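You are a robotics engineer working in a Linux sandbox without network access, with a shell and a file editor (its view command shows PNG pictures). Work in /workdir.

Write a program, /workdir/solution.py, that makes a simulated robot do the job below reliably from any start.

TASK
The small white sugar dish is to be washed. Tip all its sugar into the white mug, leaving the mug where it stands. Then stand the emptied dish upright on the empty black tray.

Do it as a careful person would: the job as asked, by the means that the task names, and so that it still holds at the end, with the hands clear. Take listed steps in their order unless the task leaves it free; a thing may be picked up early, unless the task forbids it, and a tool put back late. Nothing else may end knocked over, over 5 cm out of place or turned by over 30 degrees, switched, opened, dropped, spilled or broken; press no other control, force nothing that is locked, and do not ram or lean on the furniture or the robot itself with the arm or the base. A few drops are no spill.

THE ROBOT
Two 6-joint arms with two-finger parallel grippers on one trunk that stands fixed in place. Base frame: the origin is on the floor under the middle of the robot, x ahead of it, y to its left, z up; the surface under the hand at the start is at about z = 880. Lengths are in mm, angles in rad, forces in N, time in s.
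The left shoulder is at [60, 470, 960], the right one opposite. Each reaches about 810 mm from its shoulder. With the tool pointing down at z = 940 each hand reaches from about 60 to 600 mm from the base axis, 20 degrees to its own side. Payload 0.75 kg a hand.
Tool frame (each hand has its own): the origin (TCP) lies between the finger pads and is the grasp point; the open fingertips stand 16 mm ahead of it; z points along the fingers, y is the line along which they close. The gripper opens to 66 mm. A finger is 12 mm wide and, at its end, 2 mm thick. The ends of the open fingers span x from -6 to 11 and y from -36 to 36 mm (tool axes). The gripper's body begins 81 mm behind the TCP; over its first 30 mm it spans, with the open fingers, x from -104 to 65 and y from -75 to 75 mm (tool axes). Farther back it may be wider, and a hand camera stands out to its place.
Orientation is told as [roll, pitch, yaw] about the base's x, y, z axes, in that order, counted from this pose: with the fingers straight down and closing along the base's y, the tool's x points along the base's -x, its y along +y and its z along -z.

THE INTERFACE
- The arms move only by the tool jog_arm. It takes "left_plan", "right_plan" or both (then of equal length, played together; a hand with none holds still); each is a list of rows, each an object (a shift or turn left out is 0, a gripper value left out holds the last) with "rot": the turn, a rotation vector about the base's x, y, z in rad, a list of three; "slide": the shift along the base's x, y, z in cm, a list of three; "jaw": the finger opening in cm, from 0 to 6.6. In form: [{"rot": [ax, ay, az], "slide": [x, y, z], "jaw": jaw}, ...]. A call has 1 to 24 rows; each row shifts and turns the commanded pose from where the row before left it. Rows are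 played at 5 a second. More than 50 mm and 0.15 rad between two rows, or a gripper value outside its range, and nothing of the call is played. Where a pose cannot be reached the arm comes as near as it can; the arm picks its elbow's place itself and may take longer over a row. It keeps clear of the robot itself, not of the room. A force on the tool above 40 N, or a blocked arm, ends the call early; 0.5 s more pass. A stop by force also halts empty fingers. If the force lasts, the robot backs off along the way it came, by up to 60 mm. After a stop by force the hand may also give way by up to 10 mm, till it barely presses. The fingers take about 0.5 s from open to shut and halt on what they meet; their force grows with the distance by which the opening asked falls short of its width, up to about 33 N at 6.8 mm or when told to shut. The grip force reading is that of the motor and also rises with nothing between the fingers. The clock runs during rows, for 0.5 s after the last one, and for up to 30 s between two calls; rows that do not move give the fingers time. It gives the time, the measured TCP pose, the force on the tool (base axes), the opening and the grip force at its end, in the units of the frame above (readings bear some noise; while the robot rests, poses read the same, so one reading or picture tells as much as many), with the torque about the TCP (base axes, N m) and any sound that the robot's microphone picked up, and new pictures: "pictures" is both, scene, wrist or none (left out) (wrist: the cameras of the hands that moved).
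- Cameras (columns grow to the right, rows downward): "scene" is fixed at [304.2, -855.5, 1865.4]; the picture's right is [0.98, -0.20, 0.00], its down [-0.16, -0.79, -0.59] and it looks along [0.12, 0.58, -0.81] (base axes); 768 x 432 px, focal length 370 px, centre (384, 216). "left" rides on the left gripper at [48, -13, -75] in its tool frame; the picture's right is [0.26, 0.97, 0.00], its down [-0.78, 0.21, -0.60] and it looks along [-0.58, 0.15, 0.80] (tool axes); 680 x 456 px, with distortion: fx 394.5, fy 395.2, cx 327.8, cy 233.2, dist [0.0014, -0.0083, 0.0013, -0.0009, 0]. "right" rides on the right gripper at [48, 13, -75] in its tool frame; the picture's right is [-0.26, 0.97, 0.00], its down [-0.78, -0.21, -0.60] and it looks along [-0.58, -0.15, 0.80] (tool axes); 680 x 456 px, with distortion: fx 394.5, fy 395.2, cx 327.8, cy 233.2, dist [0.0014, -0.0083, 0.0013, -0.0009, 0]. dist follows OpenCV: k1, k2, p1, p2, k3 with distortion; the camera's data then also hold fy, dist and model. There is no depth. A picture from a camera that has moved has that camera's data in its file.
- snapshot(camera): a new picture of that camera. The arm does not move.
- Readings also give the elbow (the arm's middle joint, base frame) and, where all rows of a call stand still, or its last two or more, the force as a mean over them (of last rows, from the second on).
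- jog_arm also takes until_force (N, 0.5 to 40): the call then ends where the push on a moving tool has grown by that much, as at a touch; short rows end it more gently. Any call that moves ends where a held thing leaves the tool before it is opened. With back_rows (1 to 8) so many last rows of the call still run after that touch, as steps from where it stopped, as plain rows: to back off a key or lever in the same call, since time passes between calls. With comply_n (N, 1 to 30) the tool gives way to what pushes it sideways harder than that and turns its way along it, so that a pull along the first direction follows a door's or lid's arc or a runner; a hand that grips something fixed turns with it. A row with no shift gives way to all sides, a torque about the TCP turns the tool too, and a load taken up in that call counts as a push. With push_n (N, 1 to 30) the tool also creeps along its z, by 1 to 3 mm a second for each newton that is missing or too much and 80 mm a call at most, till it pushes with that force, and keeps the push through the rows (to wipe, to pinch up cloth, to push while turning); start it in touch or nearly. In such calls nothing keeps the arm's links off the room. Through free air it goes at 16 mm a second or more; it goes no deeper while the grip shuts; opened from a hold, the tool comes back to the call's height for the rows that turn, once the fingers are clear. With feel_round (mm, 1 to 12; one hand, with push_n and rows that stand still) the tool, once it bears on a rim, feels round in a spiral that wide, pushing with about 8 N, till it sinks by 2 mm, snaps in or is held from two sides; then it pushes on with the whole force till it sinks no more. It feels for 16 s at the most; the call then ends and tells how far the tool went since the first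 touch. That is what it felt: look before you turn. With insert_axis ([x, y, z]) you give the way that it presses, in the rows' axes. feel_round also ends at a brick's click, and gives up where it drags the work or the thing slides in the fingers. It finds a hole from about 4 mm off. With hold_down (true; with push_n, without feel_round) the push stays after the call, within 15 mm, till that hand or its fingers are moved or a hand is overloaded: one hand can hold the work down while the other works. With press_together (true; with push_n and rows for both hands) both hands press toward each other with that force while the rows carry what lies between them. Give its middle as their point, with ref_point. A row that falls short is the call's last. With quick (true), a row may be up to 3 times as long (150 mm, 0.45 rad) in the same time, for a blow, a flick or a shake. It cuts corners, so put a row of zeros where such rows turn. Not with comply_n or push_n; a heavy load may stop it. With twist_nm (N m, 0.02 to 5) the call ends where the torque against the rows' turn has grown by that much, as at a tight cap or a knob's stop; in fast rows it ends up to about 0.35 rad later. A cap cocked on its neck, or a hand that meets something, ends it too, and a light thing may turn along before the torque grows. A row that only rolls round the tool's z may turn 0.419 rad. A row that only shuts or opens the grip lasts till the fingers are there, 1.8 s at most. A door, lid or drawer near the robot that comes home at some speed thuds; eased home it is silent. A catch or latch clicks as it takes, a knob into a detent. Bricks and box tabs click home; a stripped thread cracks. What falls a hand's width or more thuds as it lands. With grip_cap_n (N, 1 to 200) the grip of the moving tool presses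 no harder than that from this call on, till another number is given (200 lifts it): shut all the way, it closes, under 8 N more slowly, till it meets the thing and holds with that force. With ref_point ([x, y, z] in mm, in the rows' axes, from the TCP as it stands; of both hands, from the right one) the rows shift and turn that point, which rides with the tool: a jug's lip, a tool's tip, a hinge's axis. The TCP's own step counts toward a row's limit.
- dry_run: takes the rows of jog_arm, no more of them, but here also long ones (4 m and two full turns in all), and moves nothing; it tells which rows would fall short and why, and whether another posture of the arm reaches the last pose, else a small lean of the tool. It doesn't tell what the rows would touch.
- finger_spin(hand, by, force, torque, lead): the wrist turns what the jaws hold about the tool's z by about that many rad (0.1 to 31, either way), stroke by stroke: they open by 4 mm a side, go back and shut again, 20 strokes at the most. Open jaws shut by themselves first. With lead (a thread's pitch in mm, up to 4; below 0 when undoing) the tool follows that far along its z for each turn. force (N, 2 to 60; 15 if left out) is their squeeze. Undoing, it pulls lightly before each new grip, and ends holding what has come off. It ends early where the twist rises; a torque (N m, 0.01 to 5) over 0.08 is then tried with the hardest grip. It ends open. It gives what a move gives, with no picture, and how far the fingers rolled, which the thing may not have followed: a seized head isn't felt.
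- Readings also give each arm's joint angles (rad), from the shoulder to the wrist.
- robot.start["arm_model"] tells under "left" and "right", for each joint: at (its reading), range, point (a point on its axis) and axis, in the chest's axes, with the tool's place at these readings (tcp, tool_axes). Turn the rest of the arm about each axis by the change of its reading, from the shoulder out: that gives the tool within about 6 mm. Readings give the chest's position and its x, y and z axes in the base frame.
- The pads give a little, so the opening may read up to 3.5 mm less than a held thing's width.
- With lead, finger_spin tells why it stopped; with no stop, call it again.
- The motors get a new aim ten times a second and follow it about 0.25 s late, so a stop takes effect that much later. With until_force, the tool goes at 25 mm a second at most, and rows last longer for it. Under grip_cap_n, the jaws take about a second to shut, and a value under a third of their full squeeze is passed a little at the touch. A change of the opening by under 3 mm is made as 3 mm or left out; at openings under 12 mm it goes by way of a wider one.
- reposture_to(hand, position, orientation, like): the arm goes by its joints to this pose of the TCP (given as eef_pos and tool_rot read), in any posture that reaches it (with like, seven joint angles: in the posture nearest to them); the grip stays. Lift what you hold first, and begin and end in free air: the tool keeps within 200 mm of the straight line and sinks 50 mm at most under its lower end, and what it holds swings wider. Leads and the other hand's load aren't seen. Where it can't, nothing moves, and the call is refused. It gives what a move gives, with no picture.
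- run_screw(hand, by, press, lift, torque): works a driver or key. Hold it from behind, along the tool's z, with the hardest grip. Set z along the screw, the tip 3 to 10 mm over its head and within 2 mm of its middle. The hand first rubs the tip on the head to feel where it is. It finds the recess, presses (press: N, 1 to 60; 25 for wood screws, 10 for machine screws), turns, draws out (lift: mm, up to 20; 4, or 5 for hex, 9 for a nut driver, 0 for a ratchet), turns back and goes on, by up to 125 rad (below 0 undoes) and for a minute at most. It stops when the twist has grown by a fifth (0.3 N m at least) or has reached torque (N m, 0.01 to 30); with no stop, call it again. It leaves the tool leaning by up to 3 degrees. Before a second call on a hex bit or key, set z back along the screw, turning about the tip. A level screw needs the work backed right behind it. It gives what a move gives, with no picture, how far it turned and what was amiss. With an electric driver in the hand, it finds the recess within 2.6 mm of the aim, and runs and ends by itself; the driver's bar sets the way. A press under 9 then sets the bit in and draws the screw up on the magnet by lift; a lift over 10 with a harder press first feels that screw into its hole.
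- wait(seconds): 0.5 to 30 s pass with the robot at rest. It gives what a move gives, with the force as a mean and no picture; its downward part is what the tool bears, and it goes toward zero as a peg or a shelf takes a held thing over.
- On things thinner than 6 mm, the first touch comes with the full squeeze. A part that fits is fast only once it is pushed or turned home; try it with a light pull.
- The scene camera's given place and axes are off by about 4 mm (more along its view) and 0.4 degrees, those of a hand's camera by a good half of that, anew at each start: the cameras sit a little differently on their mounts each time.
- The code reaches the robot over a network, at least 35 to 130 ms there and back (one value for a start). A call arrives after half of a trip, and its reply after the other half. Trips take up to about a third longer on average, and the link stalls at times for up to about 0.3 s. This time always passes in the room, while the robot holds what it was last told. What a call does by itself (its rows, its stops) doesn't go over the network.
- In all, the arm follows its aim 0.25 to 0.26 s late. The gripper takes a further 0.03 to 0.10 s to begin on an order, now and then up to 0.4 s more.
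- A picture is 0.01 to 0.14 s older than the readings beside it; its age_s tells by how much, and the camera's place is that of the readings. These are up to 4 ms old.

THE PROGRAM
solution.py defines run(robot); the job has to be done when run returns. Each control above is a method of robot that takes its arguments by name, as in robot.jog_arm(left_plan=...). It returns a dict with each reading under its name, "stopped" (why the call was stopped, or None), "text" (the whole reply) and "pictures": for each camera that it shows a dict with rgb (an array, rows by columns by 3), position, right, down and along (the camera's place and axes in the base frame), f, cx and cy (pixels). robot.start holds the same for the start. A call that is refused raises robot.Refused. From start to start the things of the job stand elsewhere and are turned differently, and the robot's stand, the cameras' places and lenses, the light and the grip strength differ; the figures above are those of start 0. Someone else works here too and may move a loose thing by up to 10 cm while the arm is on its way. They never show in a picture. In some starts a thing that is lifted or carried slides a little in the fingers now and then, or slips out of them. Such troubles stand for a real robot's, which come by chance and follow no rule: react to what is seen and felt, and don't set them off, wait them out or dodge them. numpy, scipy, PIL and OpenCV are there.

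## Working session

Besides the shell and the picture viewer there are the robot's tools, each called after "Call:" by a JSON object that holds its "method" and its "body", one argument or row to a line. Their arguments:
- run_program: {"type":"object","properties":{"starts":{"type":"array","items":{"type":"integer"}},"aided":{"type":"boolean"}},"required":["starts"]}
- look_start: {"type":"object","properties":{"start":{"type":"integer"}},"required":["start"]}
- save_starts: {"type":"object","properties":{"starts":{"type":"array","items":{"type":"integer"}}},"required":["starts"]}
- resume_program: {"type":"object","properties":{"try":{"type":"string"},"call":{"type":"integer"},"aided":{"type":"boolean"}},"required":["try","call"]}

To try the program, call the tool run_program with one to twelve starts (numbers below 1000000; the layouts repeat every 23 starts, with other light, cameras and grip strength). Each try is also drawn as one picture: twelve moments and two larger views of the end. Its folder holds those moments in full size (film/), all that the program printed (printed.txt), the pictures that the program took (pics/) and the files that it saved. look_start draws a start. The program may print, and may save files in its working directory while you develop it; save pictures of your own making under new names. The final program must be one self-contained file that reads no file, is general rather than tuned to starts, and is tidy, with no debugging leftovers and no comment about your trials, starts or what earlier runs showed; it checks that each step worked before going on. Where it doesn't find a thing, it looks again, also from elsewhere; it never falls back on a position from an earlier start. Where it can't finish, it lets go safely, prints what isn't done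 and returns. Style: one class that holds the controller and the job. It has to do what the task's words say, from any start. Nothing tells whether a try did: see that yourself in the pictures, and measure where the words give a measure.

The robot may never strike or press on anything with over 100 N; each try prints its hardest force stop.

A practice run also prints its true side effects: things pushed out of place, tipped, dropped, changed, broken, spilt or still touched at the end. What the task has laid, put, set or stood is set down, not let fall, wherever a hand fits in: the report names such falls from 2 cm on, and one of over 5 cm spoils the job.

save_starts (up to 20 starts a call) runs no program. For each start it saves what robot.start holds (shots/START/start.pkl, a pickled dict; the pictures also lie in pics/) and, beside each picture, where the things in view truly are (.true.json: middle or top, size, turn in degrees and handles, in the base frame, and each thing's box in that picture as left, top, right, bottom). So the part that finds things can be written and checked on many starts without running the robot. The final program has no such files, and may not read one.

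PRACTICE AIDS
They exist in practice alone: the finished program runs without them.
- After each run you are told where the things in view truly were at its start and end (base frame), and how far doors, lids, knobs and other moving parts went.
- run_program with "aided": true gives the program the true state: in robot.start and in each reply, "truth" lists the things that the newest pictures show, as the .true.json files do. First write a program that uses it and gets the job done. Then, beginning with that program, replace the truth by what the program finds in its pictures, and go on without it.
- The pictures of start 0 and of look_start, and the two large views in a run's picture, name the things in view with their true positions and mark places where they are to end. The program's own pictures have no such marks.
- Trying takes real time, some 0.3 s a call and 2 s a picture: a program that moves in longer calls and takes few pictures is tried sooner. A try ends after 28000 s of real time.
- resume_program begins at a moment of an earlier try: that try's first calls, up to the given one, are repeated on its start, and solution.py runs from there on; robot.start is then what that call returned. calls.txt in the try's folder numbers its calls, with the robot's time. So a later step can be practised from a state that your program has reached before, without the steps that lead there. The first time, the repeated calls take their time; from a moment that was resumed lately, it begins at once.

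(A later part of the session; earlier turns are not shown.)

View /tmp/m0.png

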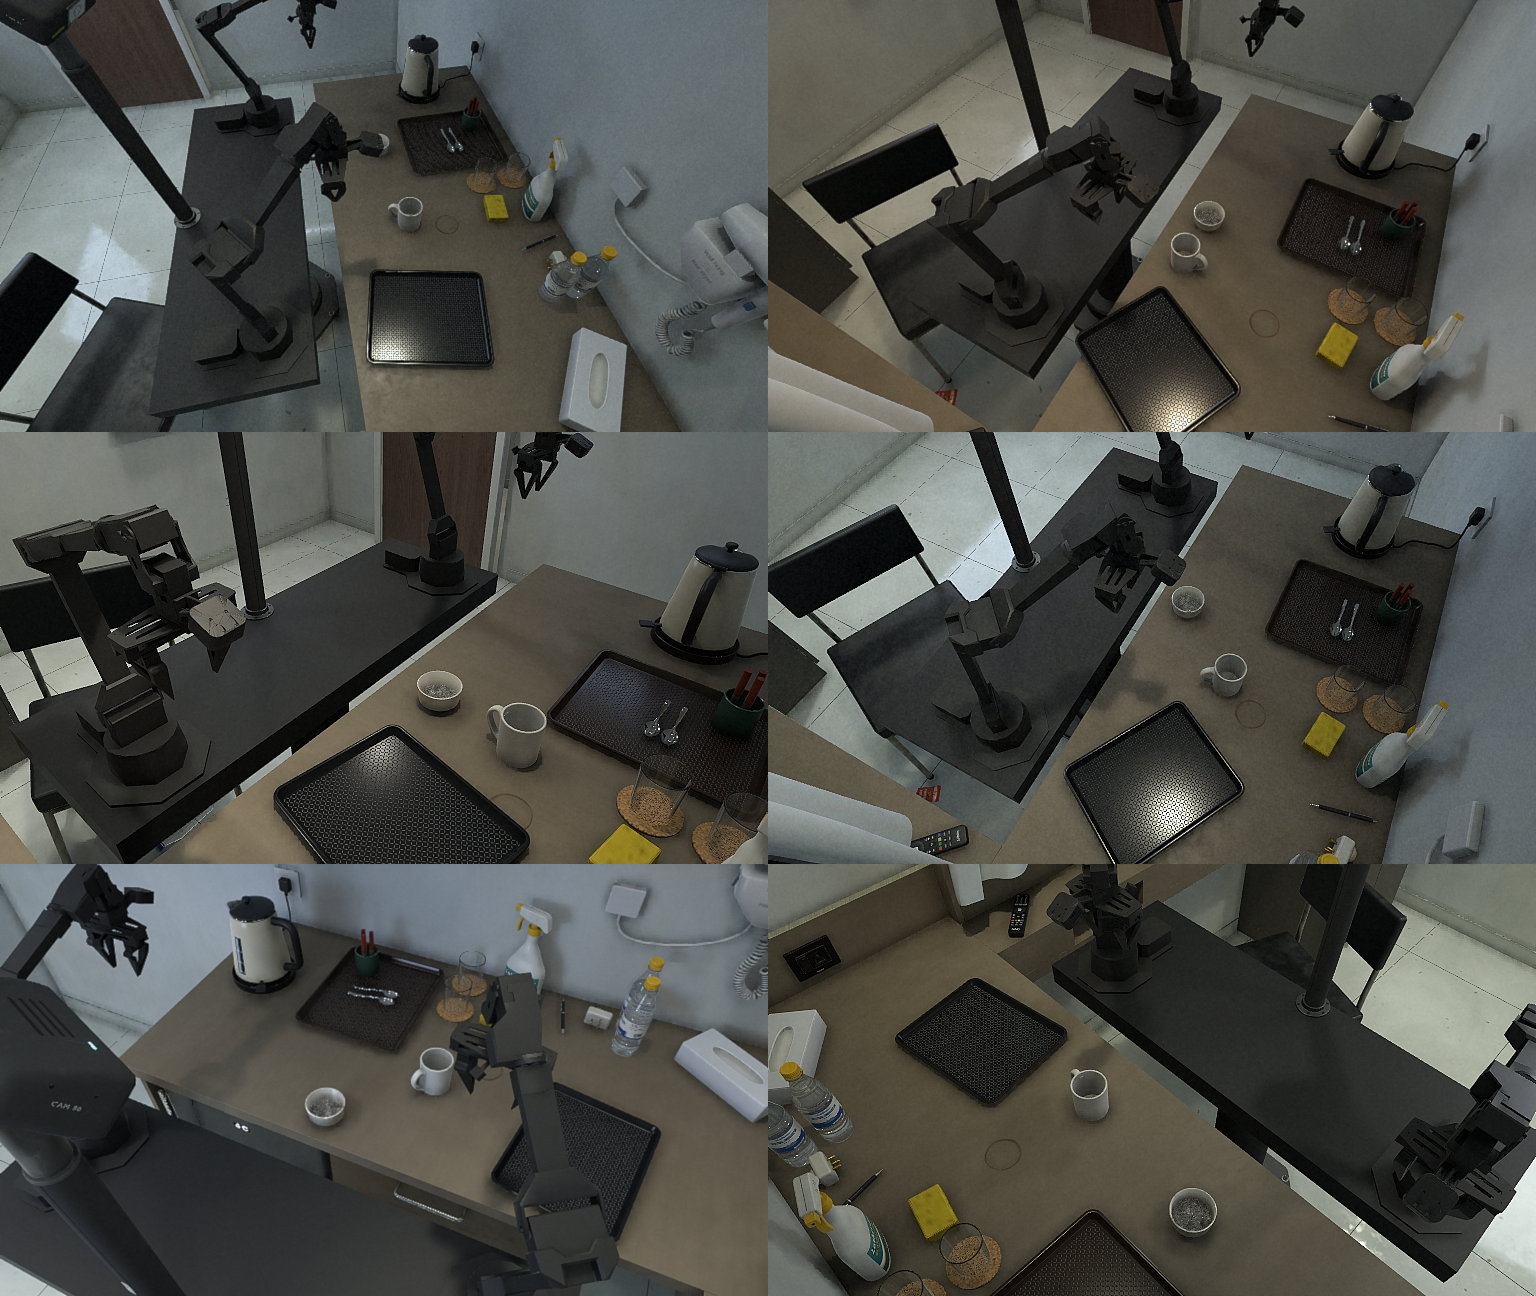

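View /tmp/m1.png

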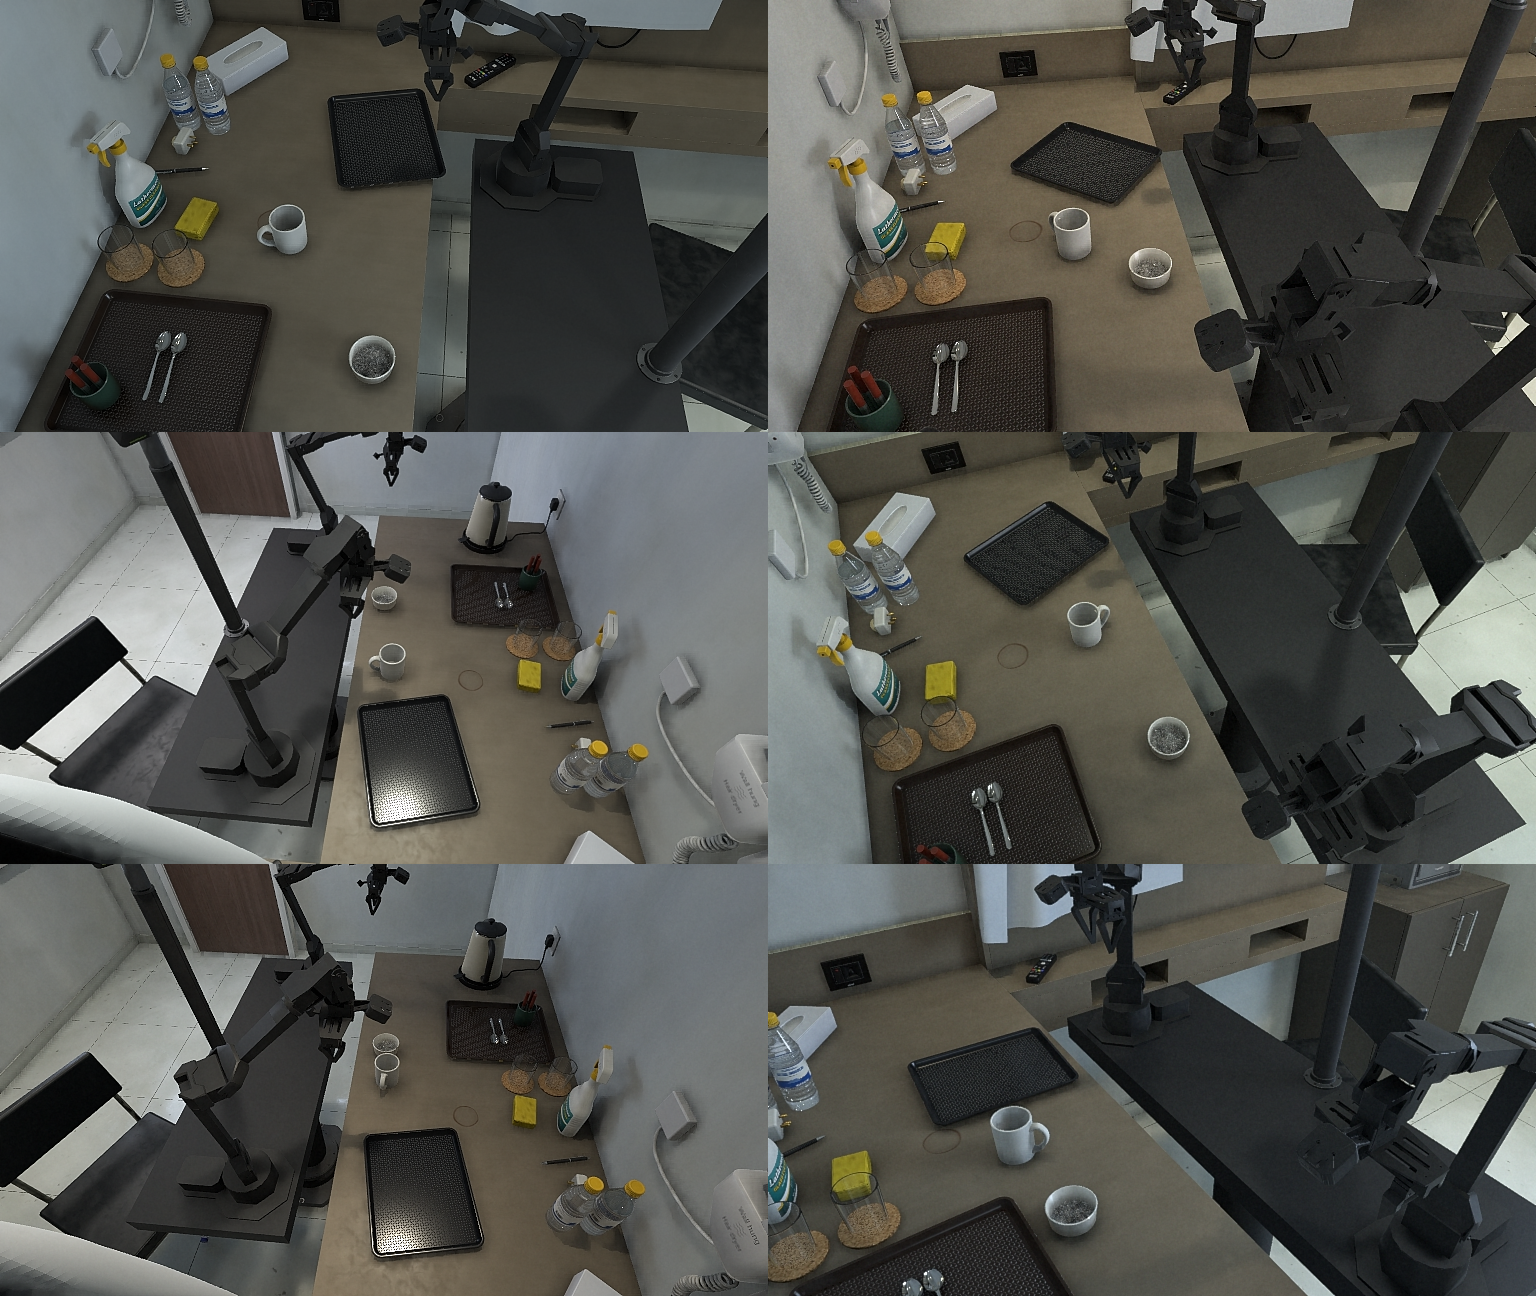

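View /tmp/m2.png

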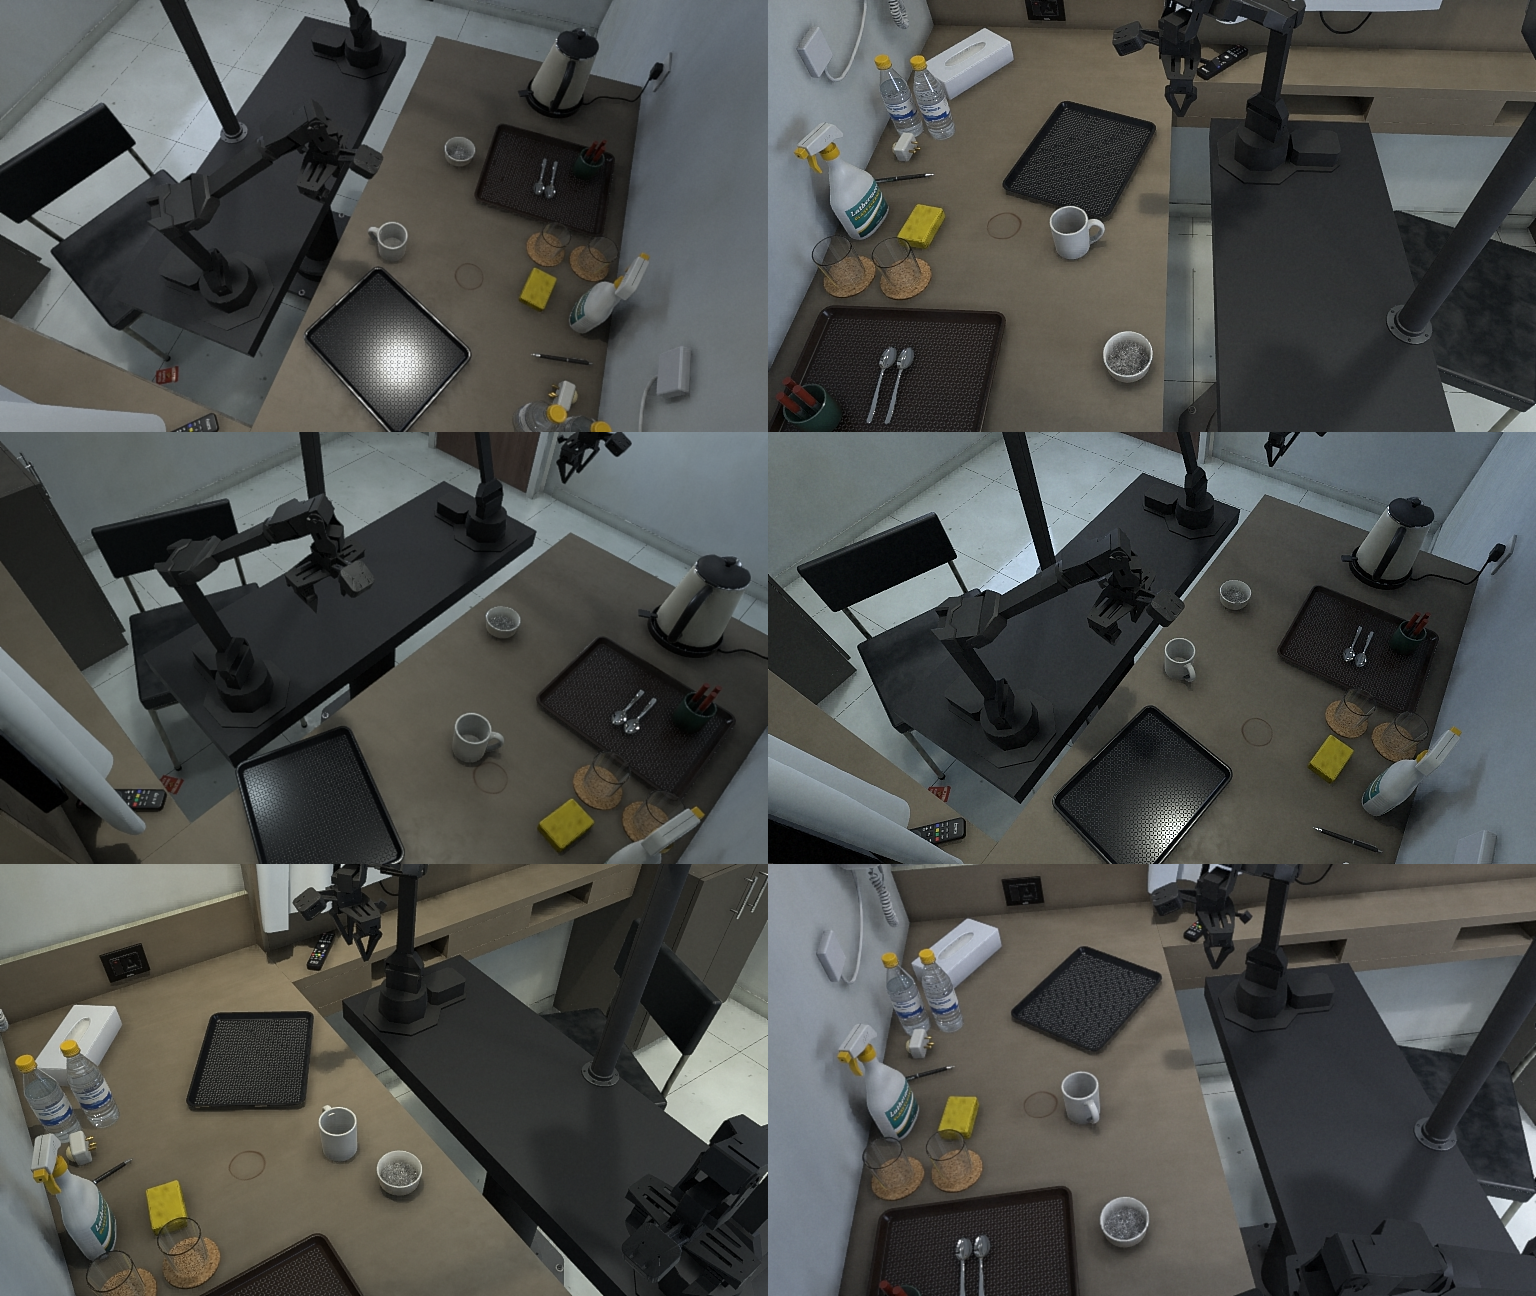

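View /tmp/m3.png

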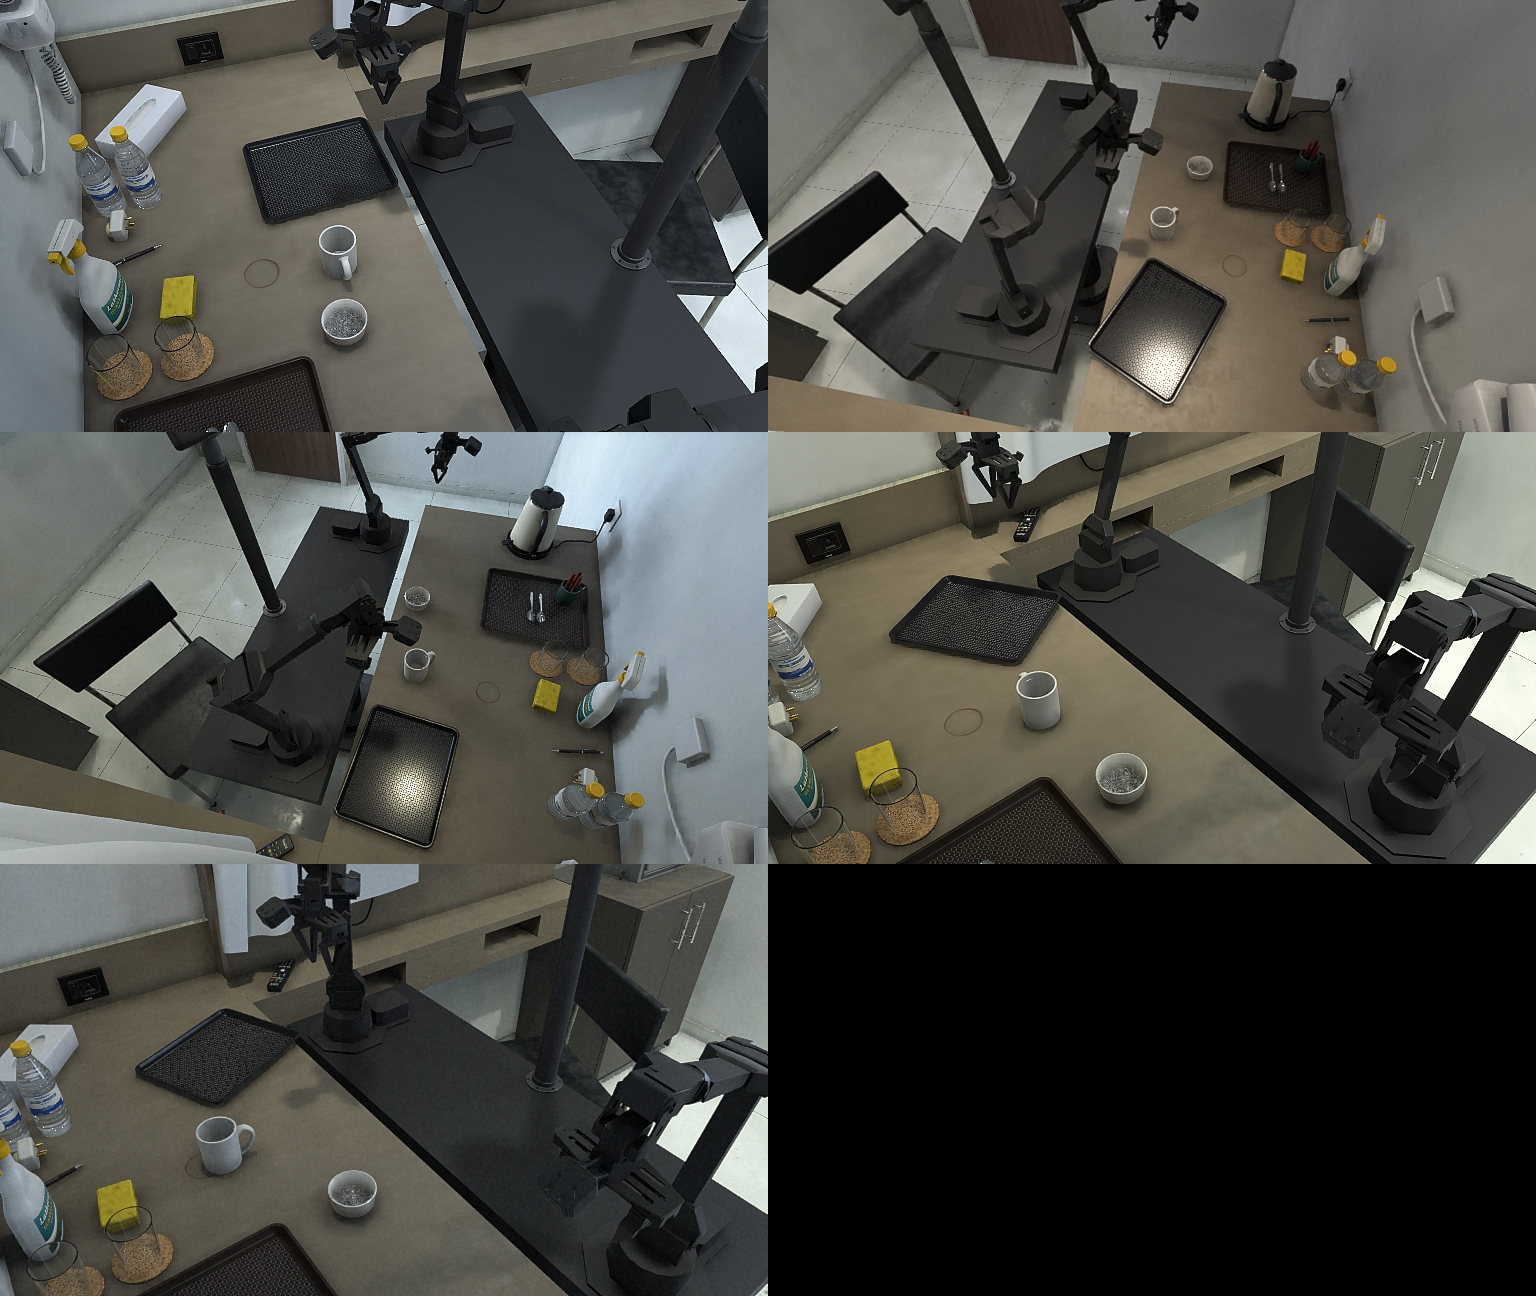

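```bash
cd /workdir && python3 -c "
from PIL import Image
import json
W=Image.new('RGB',(6*260,4*260))
for s in range(23):
    im=Image.open(f'/workdir/shots/{s}/pics/000_scene.png')
    t=[t for t in json.load(open(f'shots/{s}/pics/000_scene.true.json'))['things'] if t['name']=='sugar dish'][0]
    if 'box' not in t: continue
    b=t['box']; cx=(b[0]+b[2])//2; cy=(b[1]+b[3])//2
    W.paste(im.crop((cx-32,cy-32,cx+33,cy+33)).resize((260,260),Image.BICUBIC),((s%6)*260,(s//6)*260))
W.save('/tmp/d.png')
W=Image.new('RGB',(4*453,6*304))
for s in range(23):
    im=Image.open(f'/workdir/shots/{s}/pics/000_right.png')
    W.paste(im.resize((453,304)),((s%4)*453,(s//4)*304))
W.save('/tmp/r.png')
"
```

```text
(no output)
```

View /tmp/d.png

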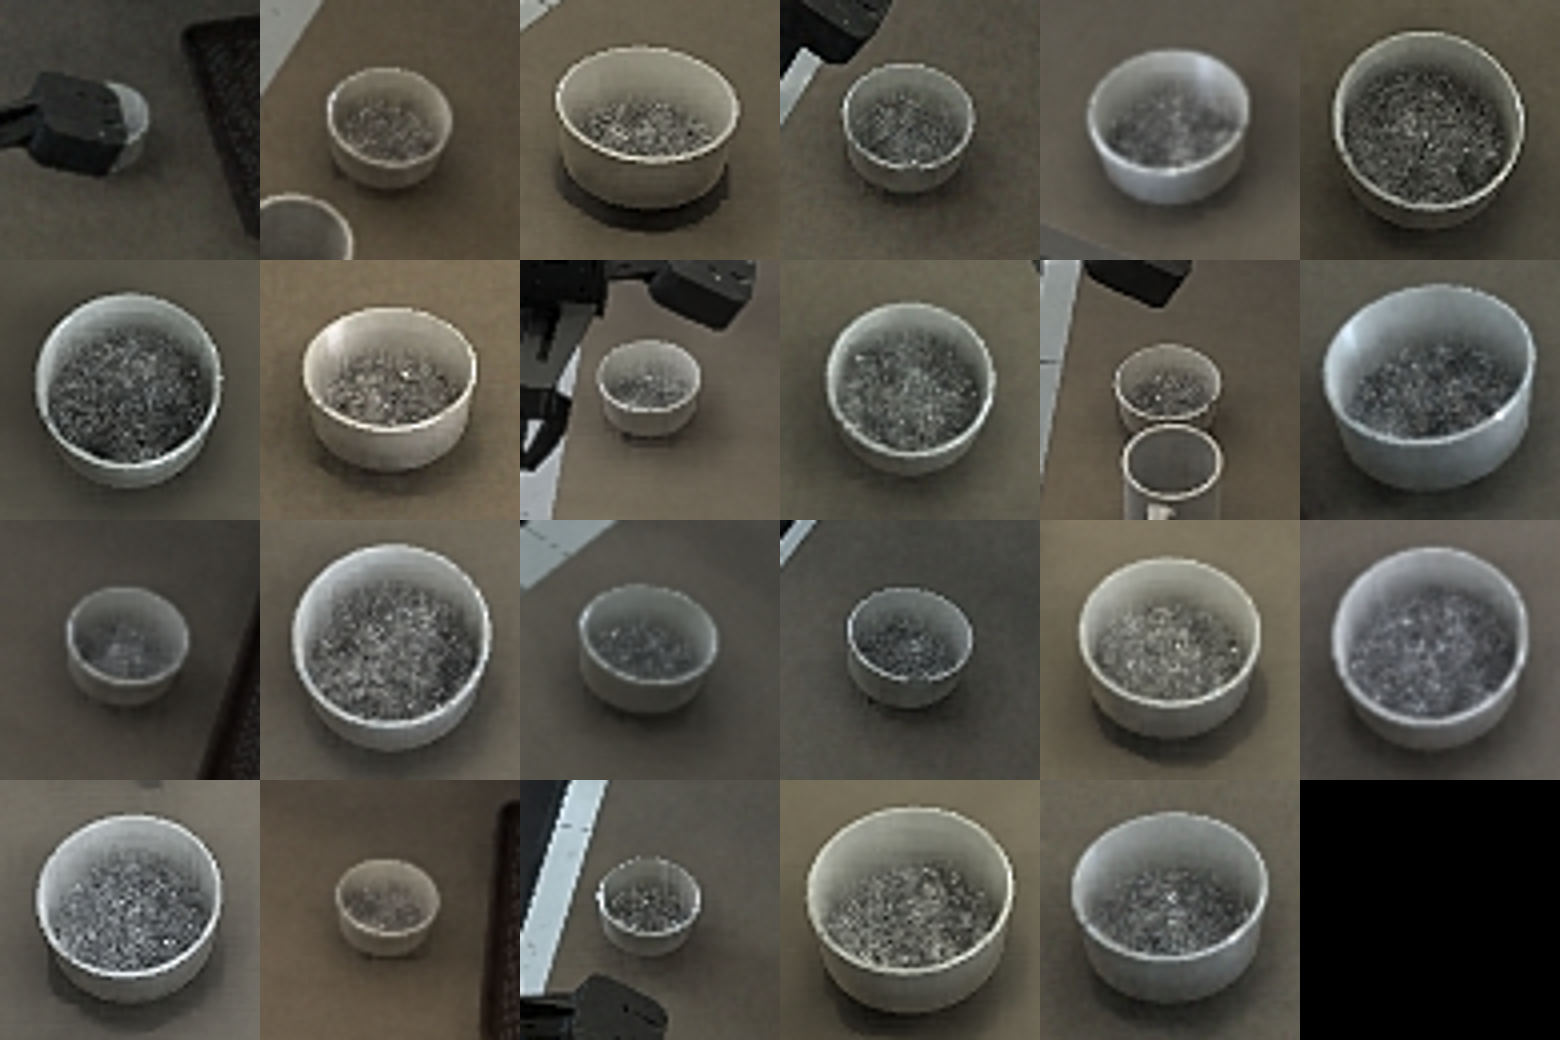

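```bash
mkdir -p /workdir/dev && cd /workdir && cat > dev/base.py <<'EOF'
import numpy as np, pickle, cv2
from scipy.spatial.transform import Rotation as Rot
R0=np.diag([-1.,1,-1]); M=np.array([[0,0,1.],[0,1,0],[-1,0,0]])
def rv(v): return Rot.from_rotvec(np.asarray(v,float)).as_matrix()
def lg(R): return Rot.from_matrix(R).as_rotvec()
def Rx(a): return rv([a,0,0])
def Ry(a): return rv([0,a,0])
def Rz(a): return rv([0,0,a])
def rpy(r): return Rot.from_euler('xyz',r).as_matrix()@R0
def unit(v): v=np.asarray(v,float); return v/np.linalg.norm(v)
SH={'right':np.array([60,-470,960.]),'left':np.array([60,470,960.])}
SG={'right':1,'left':-1}
L1=np.hypot(300,60); A1=np.arctan2(60,300); L2=300.; L3=199.7
LO=np.array([-3.054,-1.815,0.035,-3.054,-1.833,-3.054]); HI=np.array([3.054,1.222,3.107,3.054,2.199,3.054])
def fk(h,q,full=False):
    s=SG[h]; B=Rz(s*q[0]); e=SH[h]+B@Ry(q[1])@[60,0,300.]
    F=B@Ry(q[1]+q[2]-np.pi/2); w=e+F[:,0]*L2
    R=F@Rx(s*q[3])@Ry(q[4])@Rx(s*q[5])@M
    if full: return w+R[:,2]*L3,R,e,w
    return w+R[:,2]*L3,R
def ik(h,p,R,near=None):
    s=SG[h]; w=p-R[:,2]*L3-SH[h]; q1=np.arctan2(w[1],w[0]); r=np.hypot(w[0],w[1]); d=np.linalg.norm(w)
    c=(d*d-L1*L1-L2*L2)/(2*L1*L2)
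    if abs(c)>1: return None
    b=np.arccos(c); u=np.arctan2(r,w[2])-np.arctan2(L2*np.sin(b),L1+L2*c)
    q2=u-A1; q3=b+A1
    F=Rz(q1)@Ry(q2+q3-np.pi/2); W=F.T@R@M.T
    q4,q5,q6=Rot.from_matrix(W).as_euler('XYX')
    wrap=lambda a:(a+np.pi)%(2*np.pi)-np.pi
    S=[np.array([s*q1,q2,q3,s*q4,q5,s*q6]),np.array([s*q1,q2,q3,wrap(s*q4+np.pi),-q5,wrap(s*q6+np.pi)])]
    if near is None: return S[0]
    return min(S,key=lambda q:np.abs(q-near).max())
def q6(r,h): q=r[h+'_joint angles']; return np.array(q[:2]+q[3:])
def tool(az,inc,roll=0.):
    "tool pointing inc from straight down toward azimuth az"
    return Rz(az)@Ry(-inc)@R0@Rz(roll)
class Arm:
    def __init__(s,robot):
        s.rb=robot; s.r=robot.start; s.log=[]; s.n=0
        s.cmd={h:s.pose(h) for h in SH}
    def pose(s,h): return np.array(s.r[h+'_eef_pos'],float),rpy(s.r[h+'_tool_rot'])
    def rows(s,h,poses,jaw=None):
        p,R=s.cmd[h]; out=[]
        for p1,R1 in poses:
            row={'slide':list((p1-p)/10),'rot':list(lg(R1@R.T))}
            if jaw is not None: row['jaw']=jaw/10
            out.append(row); p,R=p1,R1
        s.cmd[h]=(p,R); return out
    def line(s,h,p1,R1,step=30,astep=0.12):
        p,R=s.cmd[h]; p1=np.array(p1,float); w=lg(R1@R.T)
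        n=int(max(1,np.ceil(np.linalg.norm(p1-p)/step),np.ceil(np.linalg.norm(w)/astep)))
        return [(p+(p1-p)*k/n,rv(w*k/n)@R) for k in range(1,n+1)]
    def play(s,h,poses,jaw=None,tag='',pictures=None,**kw):
        for i in range(0,len(poses),24):
            k=dict(kw)
            if pictures and i+24>=len(poses): k['pictures']=pictures
            s.r=s.rb.jog_arm(**{h+'_plan':s.rows(h,poses[i:i+24],jaw)},**k)
            s.note(h,tag)
            if s.r['stopped']: break
        return s.r
    def go(s,h,p,R,jaw=None,step=30,astep=0.12,hold=2,**kw):
        L=s.line(h,p,R,step,astep); return s.play(h,L+[L[-1]]*hold,jaw,**kw)
    def note(s,h,tag):
        p,R=s.pose(h); c,C=s.cmd[h]
        print(f"{tag} t={s.r['t']} {h} p={p.round(1)} err={(p-c).round(1)} rot={np.degrees(lg(R@C.T)).round(1)} q={q6(s.r,h).round(2)} F={s.r[h+'_ft_force']} w={s.r[h+'_width']} g={s.r[h+'_grip_force']} stop={s.r['stopped']}")
        s.keep(tag)
    def keep(s,tag,r=None):
        r=dict(r or s.r); r['tag']=tag; r['cmd']=dict(s.cmd); s.log.append(r)
    def snap(s,cam,tag=''):
        r=s.rb.snapshot(camera=cam); s.keep(tag,r); return r
    def save(s): pickle.dump(s.log,open('log.pkl','wb'))
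def truth(r,name):
    T=r['truth']
    if isinstance(T,dict): T=T['things']
    for t in T:
        if t['name']==name: return t
EOF
cat > dev/e1.py <<'EOF'
def run(robot):
    A=Arm(robot); print(type(robot.start['truth']), robot.start['truth'])
    try:
        d=np.array(truth(robot.start,'sugar dish')['centre']); m=np.array(truth(robot.start,'mug')['centre'])
        h='right'
        def look(h,tgt,az,inc,dist,roll=0):
            R=tool(az,inc,roll); along=R@[-0.58,-0.15*SG[h],0.8]
            cam=np.array(tgt)-along*dist
            return cam-R@[48,13*SG[h],-75],R
        mid=(d+m)/2
        az=np.arctan2(*(mid-SH[h])[1::-1])
        for k,(tgt,a,inc,dist) in enumerate([(mid,az,0,330),(mid,az,-0.3,300),(mid,az-0.6,0,260),(mid,az+0.5,0.3,300),(d,az,0,220),(d,az+0.3,0.3,220),(d,az+0.5,0.6,250)]):
            p,R=look(h,tgt,a,inc,dist)
            print('ik',ik(h,p,R))
            if ik(h,p,R) is None: continue
            r=A.go(h,p,R,tag=f'look{k}',pictures='both' if k in(0,4) else 'wrist')
            if k==0: print(r['text'])
        p,R=look(h,mid,az,0,330); A.go(h,p,R,tag='back',pictures='wrist')
        A.go(h,p,R,jaw=0,hold=4,tag='shut',pictures='wrist')
        A.go(h,p,R,jaw=25,hold=4,tag='25',pictures='wrist')
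        A.go(h,[300,-400,1200],R,jaw=66,tag='away')
        h='left'; az=np.arctan2(*(mid-SH[h])[1::-1])
        for k,(tgt,a,inc,dist) in enumerate([(mid,az,0,330),(d,az,0,220),(d,az,0.4,250)]):
            p,R=look(h,tgt,a,inc,dist)
            print('ik',ik(h,p,R))
            if ik(h,p,R) is None: continue
            r=A.go(h,p,R,tag=f'Llook{k}',pictures='wrist')
    finally: A.save()
EOF
cat dev/base.py dev/e1.py > solution.py
python3 -c "
import sys; sys.path.insert(0,'dev')
from base import *
for s in (0,3):
  d=pickle.load(open(f'shots/{s}/start.pkl','rb'))
  for h in SH:
    p,R=fk(h,q6(d,h)); print(p,d[h+'_eef_pos'],lg(R@rpy(d[h+'_tool_rot']).T), ik(h,p,R,q6(d,h))-q6(d,h))
"
```

```text
[ 303.02230381 -288.68122283 1216.83912126] [302.9, -289.1, 1216.5] [ 3.64404386e-04 -4.67524888e-04 -6.02753421e-06] [-1.11022302e-16 -2.91433544e-16  4.44089210e-16 -1.11022302e-16
  0.00000000e+00 -2.22044605e-16]
[ 300.64400572  470.         1157.86689212] [300.5, 470.2, 1157.9] [-1.39998662e-05  4.07360410e-04  5.18511663e-08] [-0.00000000e+00 -5.55111512e-17  0.00000000e+00 -0.00000000e+00
  0.00000000e+00  0.00000000e+00]
[ 279.9376526  -218.11778034 1215.12611416] [279.2, -218.2, 1215.2] [-8.39489316e-04  1.84512688e-03 -2.18593447e-05] [ 0.00000000e+00  1.26287869e-15 -2.88657986e-15 -1.66533454e-16
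  1.77635684e-15  2.22044605e-16]
[ 300.24450077  470.37782269 1157.87060852] [300.4, 470.3, 1157.9] [ 0.0018808   0.00240924 -0.001367  ] [-0.00000000e+00 -5.55111512e-17  0.00000000e+00  0.00000000e+00
  2.22044605e-16  0.00000000e+00]
```

Call:
{"method": "run_program", "body": {
  "starts": [1],
  "aided": true
}}

```text
start 1: the program ran to its end; ended at 30 s after 13 calls; force stops 0; side effects: none; picture: runs/003_start1/film.png
truly, at the start (base frame, mm): sugar dish middle [386.0, -11.0, 903.0], turned 111.0 degrees; mug middle [400.0, -170.0, 924.0], turned -10.0 degrees; black tray top [449.0, -453.0, 884.0], turned -28.0 degrees; serving tray middle [449.0, -453.0, 889.0], turned -28.0 degrees; kettle switch middle [633.0, 413.0, 918.0], turned to 0.0 degrees (shut 0.0, open 14.0); kettle lid middle [731.0, 465.0, 1095.0], turned to -0.0 degrees (shut 0.0, open 82.0)
truly, at the end (base frame, mm): sugar dish middle [386.0, -11.0, 903.0], turned 111.0 degrees; mug middle [423.0, -182.0, 924.0], turned 16.0 degrees; black tray top [449.0, -453.0, 884.0], turned -28.0 degrees; serving tray middle [449.0, -453.0, 889.0], turned -28.0 degrees
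truly, parts that move: kettle switch turns from 0 (shut) to 14 (open) degrees: 0 at the start, 0 to 0 on the way, 0 at the end; kettle lid turns from 0 (shut) to 82 (open) degrees: -0 at the start, -0 to -0 on the way, -0 at the end; top drawer slides from 0 (shut) to 370 (open) mm: 0 at the start, 0 to 0 on the way, 0 at the end
-12.0] w=66.0 g=0.1 stop=None
ik [ 1.03145470e+00  2.86474274e-01  1.23303128e+00 -5.55111512e-17
  1.62208710e+00  7.80885796e-01]
look2 t=5.9 right p=[ 282.8  -95.9 1032.3] err=[ -4.2  -5.1 -14.2] rot=[-0.9 -0.8  0. ] q=[ 1.04  0.27  1.31 -0.02  1.57  0.79] F=[10.9, 16.5, 5.0] w=66.0 g=0.1 stop=None
ik [ 0.57664133 -0.18635225  1.89507495  0.22150371  1.22314659 -0.82768043]
look3 t=8.9 right p=[ 318.9 -254.8 1028. ] err=[-5.9 -6.2 -5.9] rot=[ 1.6  1.  -0.1] q=[ 0.55 -0.21  1.94  0.26  1.21 -0.87] F=[10.8, 7.9, 2.4] w=66.0 g=0.2 stop=None
ik [ 1.01090466e+00  4.58854718e-01  1.10758430e+00 -8.32667268e-17
  1.57515363e+00  1.60335756e-01]
look4 t=11.2 right p=[308.3 -68.2 998.5] err=[-10.2 -10.6  -5.5] rot=[ 1.4 -1.   0.2] q=[ 1.02  0.38  1.25 -0.    1.48  0.16] F=[-9.0, -15.8, -6.7] w=66.0 g=0.0 stop=None
ik [ 0.92123116  0.16430626  1.67434578  0.079328    1.01176659 -0.26156379]
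look5 t=13.0 right p=[ 316.3 -107.2  960.2] err=[ -8.2  -7.7 -15.8] rot=[0.6 0.6 0.1] q=[ 0.92  0.15  1.76  0.1   0.95 -0.28] F=[9.1, 13.6, 0.4] w=66.0 g=0.0 stop=None
ik [ 0.70318053 -0.00811079  2.08055237  0.59139936  0.65707881 -1.04662242]
look6 t=14.8 right p=[ 321.  -157.7  945.5] err=[-8.2 -5.1 -5.9] rot=[1.7 0.9 0.9] q=[ 0.69 -0.02  2.13  0.68  0.65 -1.14] F=[9.0, 10.4, 2.2] w=65.8 g=0.1 stop=None
back t=17.2 right p=[ 264.3 -182.3 1100.8] err=[-6.7 -8.1 -1.7] rot=[ 1.9 -1.1  0.1] q=[ 0.95 -0.04  1.48  0.    1.66  0.1 ] F=[-5.6, -10.9, -8.8] w=66.0 g=0.1 stop=None
shut t=19.1 right p=[ 263.9 -182.2 1100.9] err=[-7.1 -8.  -1.6] rot=[ 1.5 -1.1 -0.3] q=[ 0.96 -0.04  1.48  0.    1.67  0.11] F=[-6.5, -9.2, -7.8] w=0.0 g=23.0 stop=None
25 t=20.9 right p=[ 263.5 -182.  1100.9] err=[-7.5 -7.8 -1.6] rot=[ 1.6 -1.  -0.3] q=[ 0.96 -0.04  1.48  0.    1.67  0.11] F=[-4.7, -6.6, -5.2] w=25.0 g=0.0 stop=None
away t=23.7 right p=[ 298.  -406.1 1192. ] err=[-2.  -6.1 -8. ] rot=[ 1.7  0.3 -0.3] q=[ 0.24 -0.28  1.41  0.04  2.01 -0.6 ] F=[1.4, 1.0, -7.4] w=65.8 g=0.1 stop=None
ik None
ik [ 1.00557457e+00  5.19114424e-01  1.00837161e+00 -6.93889390e-18
  1.61410662e+00 -2.91426166e-02]
Llook1 t=27.9 left p=[ 328.    50.8 1000.8] err=[-0.1  3.6 -3.2] rot=[0.3 0.  0.3] q=[ 1.    0.51  1.03 -0.    1.6  -0.03] F=[-9.6, 15.9, -4.3] w=66.0 g=0.0 stop=None
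ik [ 1.00702853  0.06256323  1.81770533  0.01420804  0.86151147 -0.03475786]
Llook2 t=29.6 left p=[295.8  94.7 965.4] err=[  1.4  -0.4 -15. ] rot=[1.6 1.  0.4] q=[ 1.    0.1   1.81  0.01  0.86 -0.03] F=[9.2, -14.4, 0.8] w=66.0 g=0.0 stop=None
```

```bash
cd /workdir && ls runs/003_start1 runs/003_start1/pics | head -70; head -c 3500 runs/003_start1/printed.txt | tail -c 2300; cat runs/003_start1/calls.txt | cut -c1-200; python3 -c "
import sys; sys.path.insert(0,'dev')
from base import *
L=pickle.load(open('runs/003_start1/log.pkl','rb'))
ims=[]
for r in L:
    print(r['tag'],r['t'],[(t['name'],t.get('centre')) for t in r.get('truth',[]) if t['name'] in('mug','sugar dish')], list(r.get('pictures',{})))
    for c,p in r.get('pictures',{}).items():
        if c!='scene': ims.append(p['rgb'])
ims=[cv2.resize(i,(510,342),interpolation=cv2.INTER_AREA) for i in ims]
while len(ims)%3: ims.append(ims[0]*0)
cv2.imwrite('/tmp/a.png',np.vstack([np.hstack(ims[i:i+3]) for i in range(0,len(ims),3)])[...,::-1])
"
```

```text
runs/003_start1:
calls.txt
film
film.png
log.pkl
pics
printed.txt
solution.py

runs/003_start1/pics:
000_left.json
000_left.png
000_right.json
000_right.png
000_scene.json
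000_scene.png
001_right.json
001_right.png
001_scene.json
001_scene.png
002_right.json
002_right.png
003_right.json
003_right.png
004_right.json
004_right.png
006_right.json
006_right.png
006_scene.json
006_scene.png
007_right.json
007_right.png
008_right.json
008_right.png
009_right.json
009_right.png
011_right.json
011_right.png
012_right.json
012_right.png
015_left.json
015_left.png
016_left.json
016_left.png
2 0.1 ] F=[1.1, 1.0, 6.9] w=66.0 g=0.0 stop=None
t: 2.6
left_eef_pos: [300.1, 470.0, 1158.5]
left_tool_rot: [-0.002, 0.005, 0.0]
left_ft_force: [1.1, -0.4, 1.4]
left_mean force: [0.97, -0.08, 0.94]
left_moment: [0.07, 0.06, 0.03]
left_width: 66.0
left_grip_force: 0.1
left_joint angles: [-0.002, -0.337, 0.0, 1.585, 0.002, 1.901, 0.0]
left_elbow: [17.1, 470.2, 1262.9]
right_eef_pos: [271.5, -176.8, 1104.0]
right_tool_rot: [0.007, -0.004, 0.845]
right_ft_force: [1.1, 1.0, 6.9]
right_mean force: [0.02, -0.23, 4.25]
right_moment: [-0.44, 0.18, -0.07]
right_width: 66.0
right_grip_force: 0.0
right_joint angles: [0.942, 0.016, 0.0, 1.405, 0.005, 1.717, 0.099]
right_elbow: [98.1, -418.0, 1258.9]
right joints allow a turn about the tool's z of: [2.967, -3.142]
chest position: [0.2, 0.1, 959.9]
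chest axes: [[1.0, 0.0, 0.0], [0.0, 1.0, 0.0], [0.0, 0.0, 1.0]]
ik [0.91548002 0.61747679 0.50778177 0.02607477 2.31556999 0.07969535]
look1 t=3.7 right p=[ 315.1 -130.3 1104.9] err=[-6.6 -7.1 -3.5] rot=[ 1.6 -1.1 -0.2] q=[0.92 0.5  0.72 0.03 2.19 0.08] F=[-13.3, -17.4, -12.0] w=66.0 g=0.1 stop=None
ik [ 1.03145470e+00  2.86474274e-01  1.23303128e+00 -5.55111512e-17
  1.62208710e+00  7.80885796e-01]
look2 t=5.9 right p=[ 282.8  -95.9 1032.3] err=[ -4.2  -5.1 -14.2] rot=[-0.9 -0.8  0. ] q=[ 1.04  0.27  1.31 -0.02  1.57  0.79] F=[10.9, 16.5, 5.0] w=66.0 g=0.1 stop=None
ik [ 0.57664133 -0.18635225  1.89507495  0.22150371  1.22314659 -0.82768043]
look3 t=8.9 right p=[ 318.9 -254.8 1028. ] err=[-5.9 -6.2 -5.9] rot=[ 1.6  1.  -0.1] q=[ 0.55 -0.21  1.94  0.26  1.21 -0.87] F=[10.8, 7.9, 2.4] w=66.0 g=0.2 stop=None
ik [ 1.01090466e+00  4.58854718e-01  1.10758430e+00 -8.32667268e-17
  1.57515363e+00  1.60335756e-01]
look4 t=11.2 right p=[308.3 -68.2 998.5] err=[-10.2 -10.6  -5.5] rot=[ 1.4 -1.   0.2] q=[ 1.02  0.38  1.25 -0.    1.48  0.16] F=[-9.0, -15.8, -6.7] w=66.0 g=0.0 stop=None
ik [ 0.92123116  0.16430626  1.67434578  0.079328    1.01176659 -0.26156379]
look5 t=13.0 right p=[ 316.3 -107.2  960.2] err=[ -8.2  -7.7 -15.8] rot=[0.6 0.6 0.1] q=[ 0.92  0.15  1.76  0.1   0.95 -0.28] F=[9.1, 13.6, 0.4] w=66.0 g=0.0 stop=None
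ik [ 0.70318053 -0.00811079  2.08055237  0.59139936  0.65707881 -1.04662242]
look6 t=14.8 right p=[ 321.  -157.7  945.5] err=[-8.2 -5.1 -5.9] rot=[1.7 0.9 0.9] q=[ 0.69 1 2.6 s jog_arm
2 3.7 s jog_arm
3 5.9 s jog_arm
4 8.9 s jog_arm
5 11.2 s jog_arm
6 13.0 s jog_arm
7 14.8 s jog_arm
8 17.2 s jog_arm
9 19.1 s jog_arm
10 20.9 s jog_arm
11 23.7 s jog_arm
12 27.9 s jog_arm
13 29.6 s jog_arm
look0 2.6 [('sugar dish', [386.0, -11.0, 903.0]), ('mug', [400.0, -170.0, 924.0])] ['scene', 'right']
look1 3.7 [('sugar dish', [386.0, -11.0, 903.0]), ('mug', [400.0, -170.0, 924.0])] ['right']
look2 5.9 [('sugar dish', [386.0, -11.0, 903.0]), ('mug', [400.0, -170.0, 924.0])] ['right']
look3 8.9 [('sugar dish', [386.0, -11.0, 903.0]), ('mug', [400.0, -170.0, 924.0])] ['right']
look4 11.2 [('sugar dish', [386.0, -11.0, 903.0]), ('mug', [400.0, -170.0, 924.0])] ['scene', 'right']
look5 13.0 [('sugar dish', [386.0, -11.0, 903.0]), ('mug', [400.0, -170.0, 924.0])] ['right']
look6 14.8 [('sugar dish', [386.0, -11.0, 903.0]), ('mug', [423.0, -182.0, 924.0])] ['right']
back 17.2 [('sugar dish', [386.0, -11.0, 903.0]), ('mug', [423.0, -182.0, 924.0])] ['right']
shut 19.1 [('sugar dish', [386.0, -11.0, 903.0]), ('mug', [423.0, -182.0, 924.0])] ['right']
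25 20.9 [('sugar dish', [386.0, -11.0, 903.0]), ('mug', [423.0, -182.0, 924.0])] ['right']
away 23.7 [('sugar dish', [386.0, -11.0, 903.0]), ('mug', [423.0, -182.0, 924.0])] []
Llook1 27.9 [('sugar dish', [386.0, -11.0, 903.0]), ('mug', [423.0, -182.0, 924.0])] ['left']
Llook2 29.6 [('sugar dish', [386.0, -11.0, 903.0]), ('mug', [423.0, -182.0, 924.0])] ['left']
```

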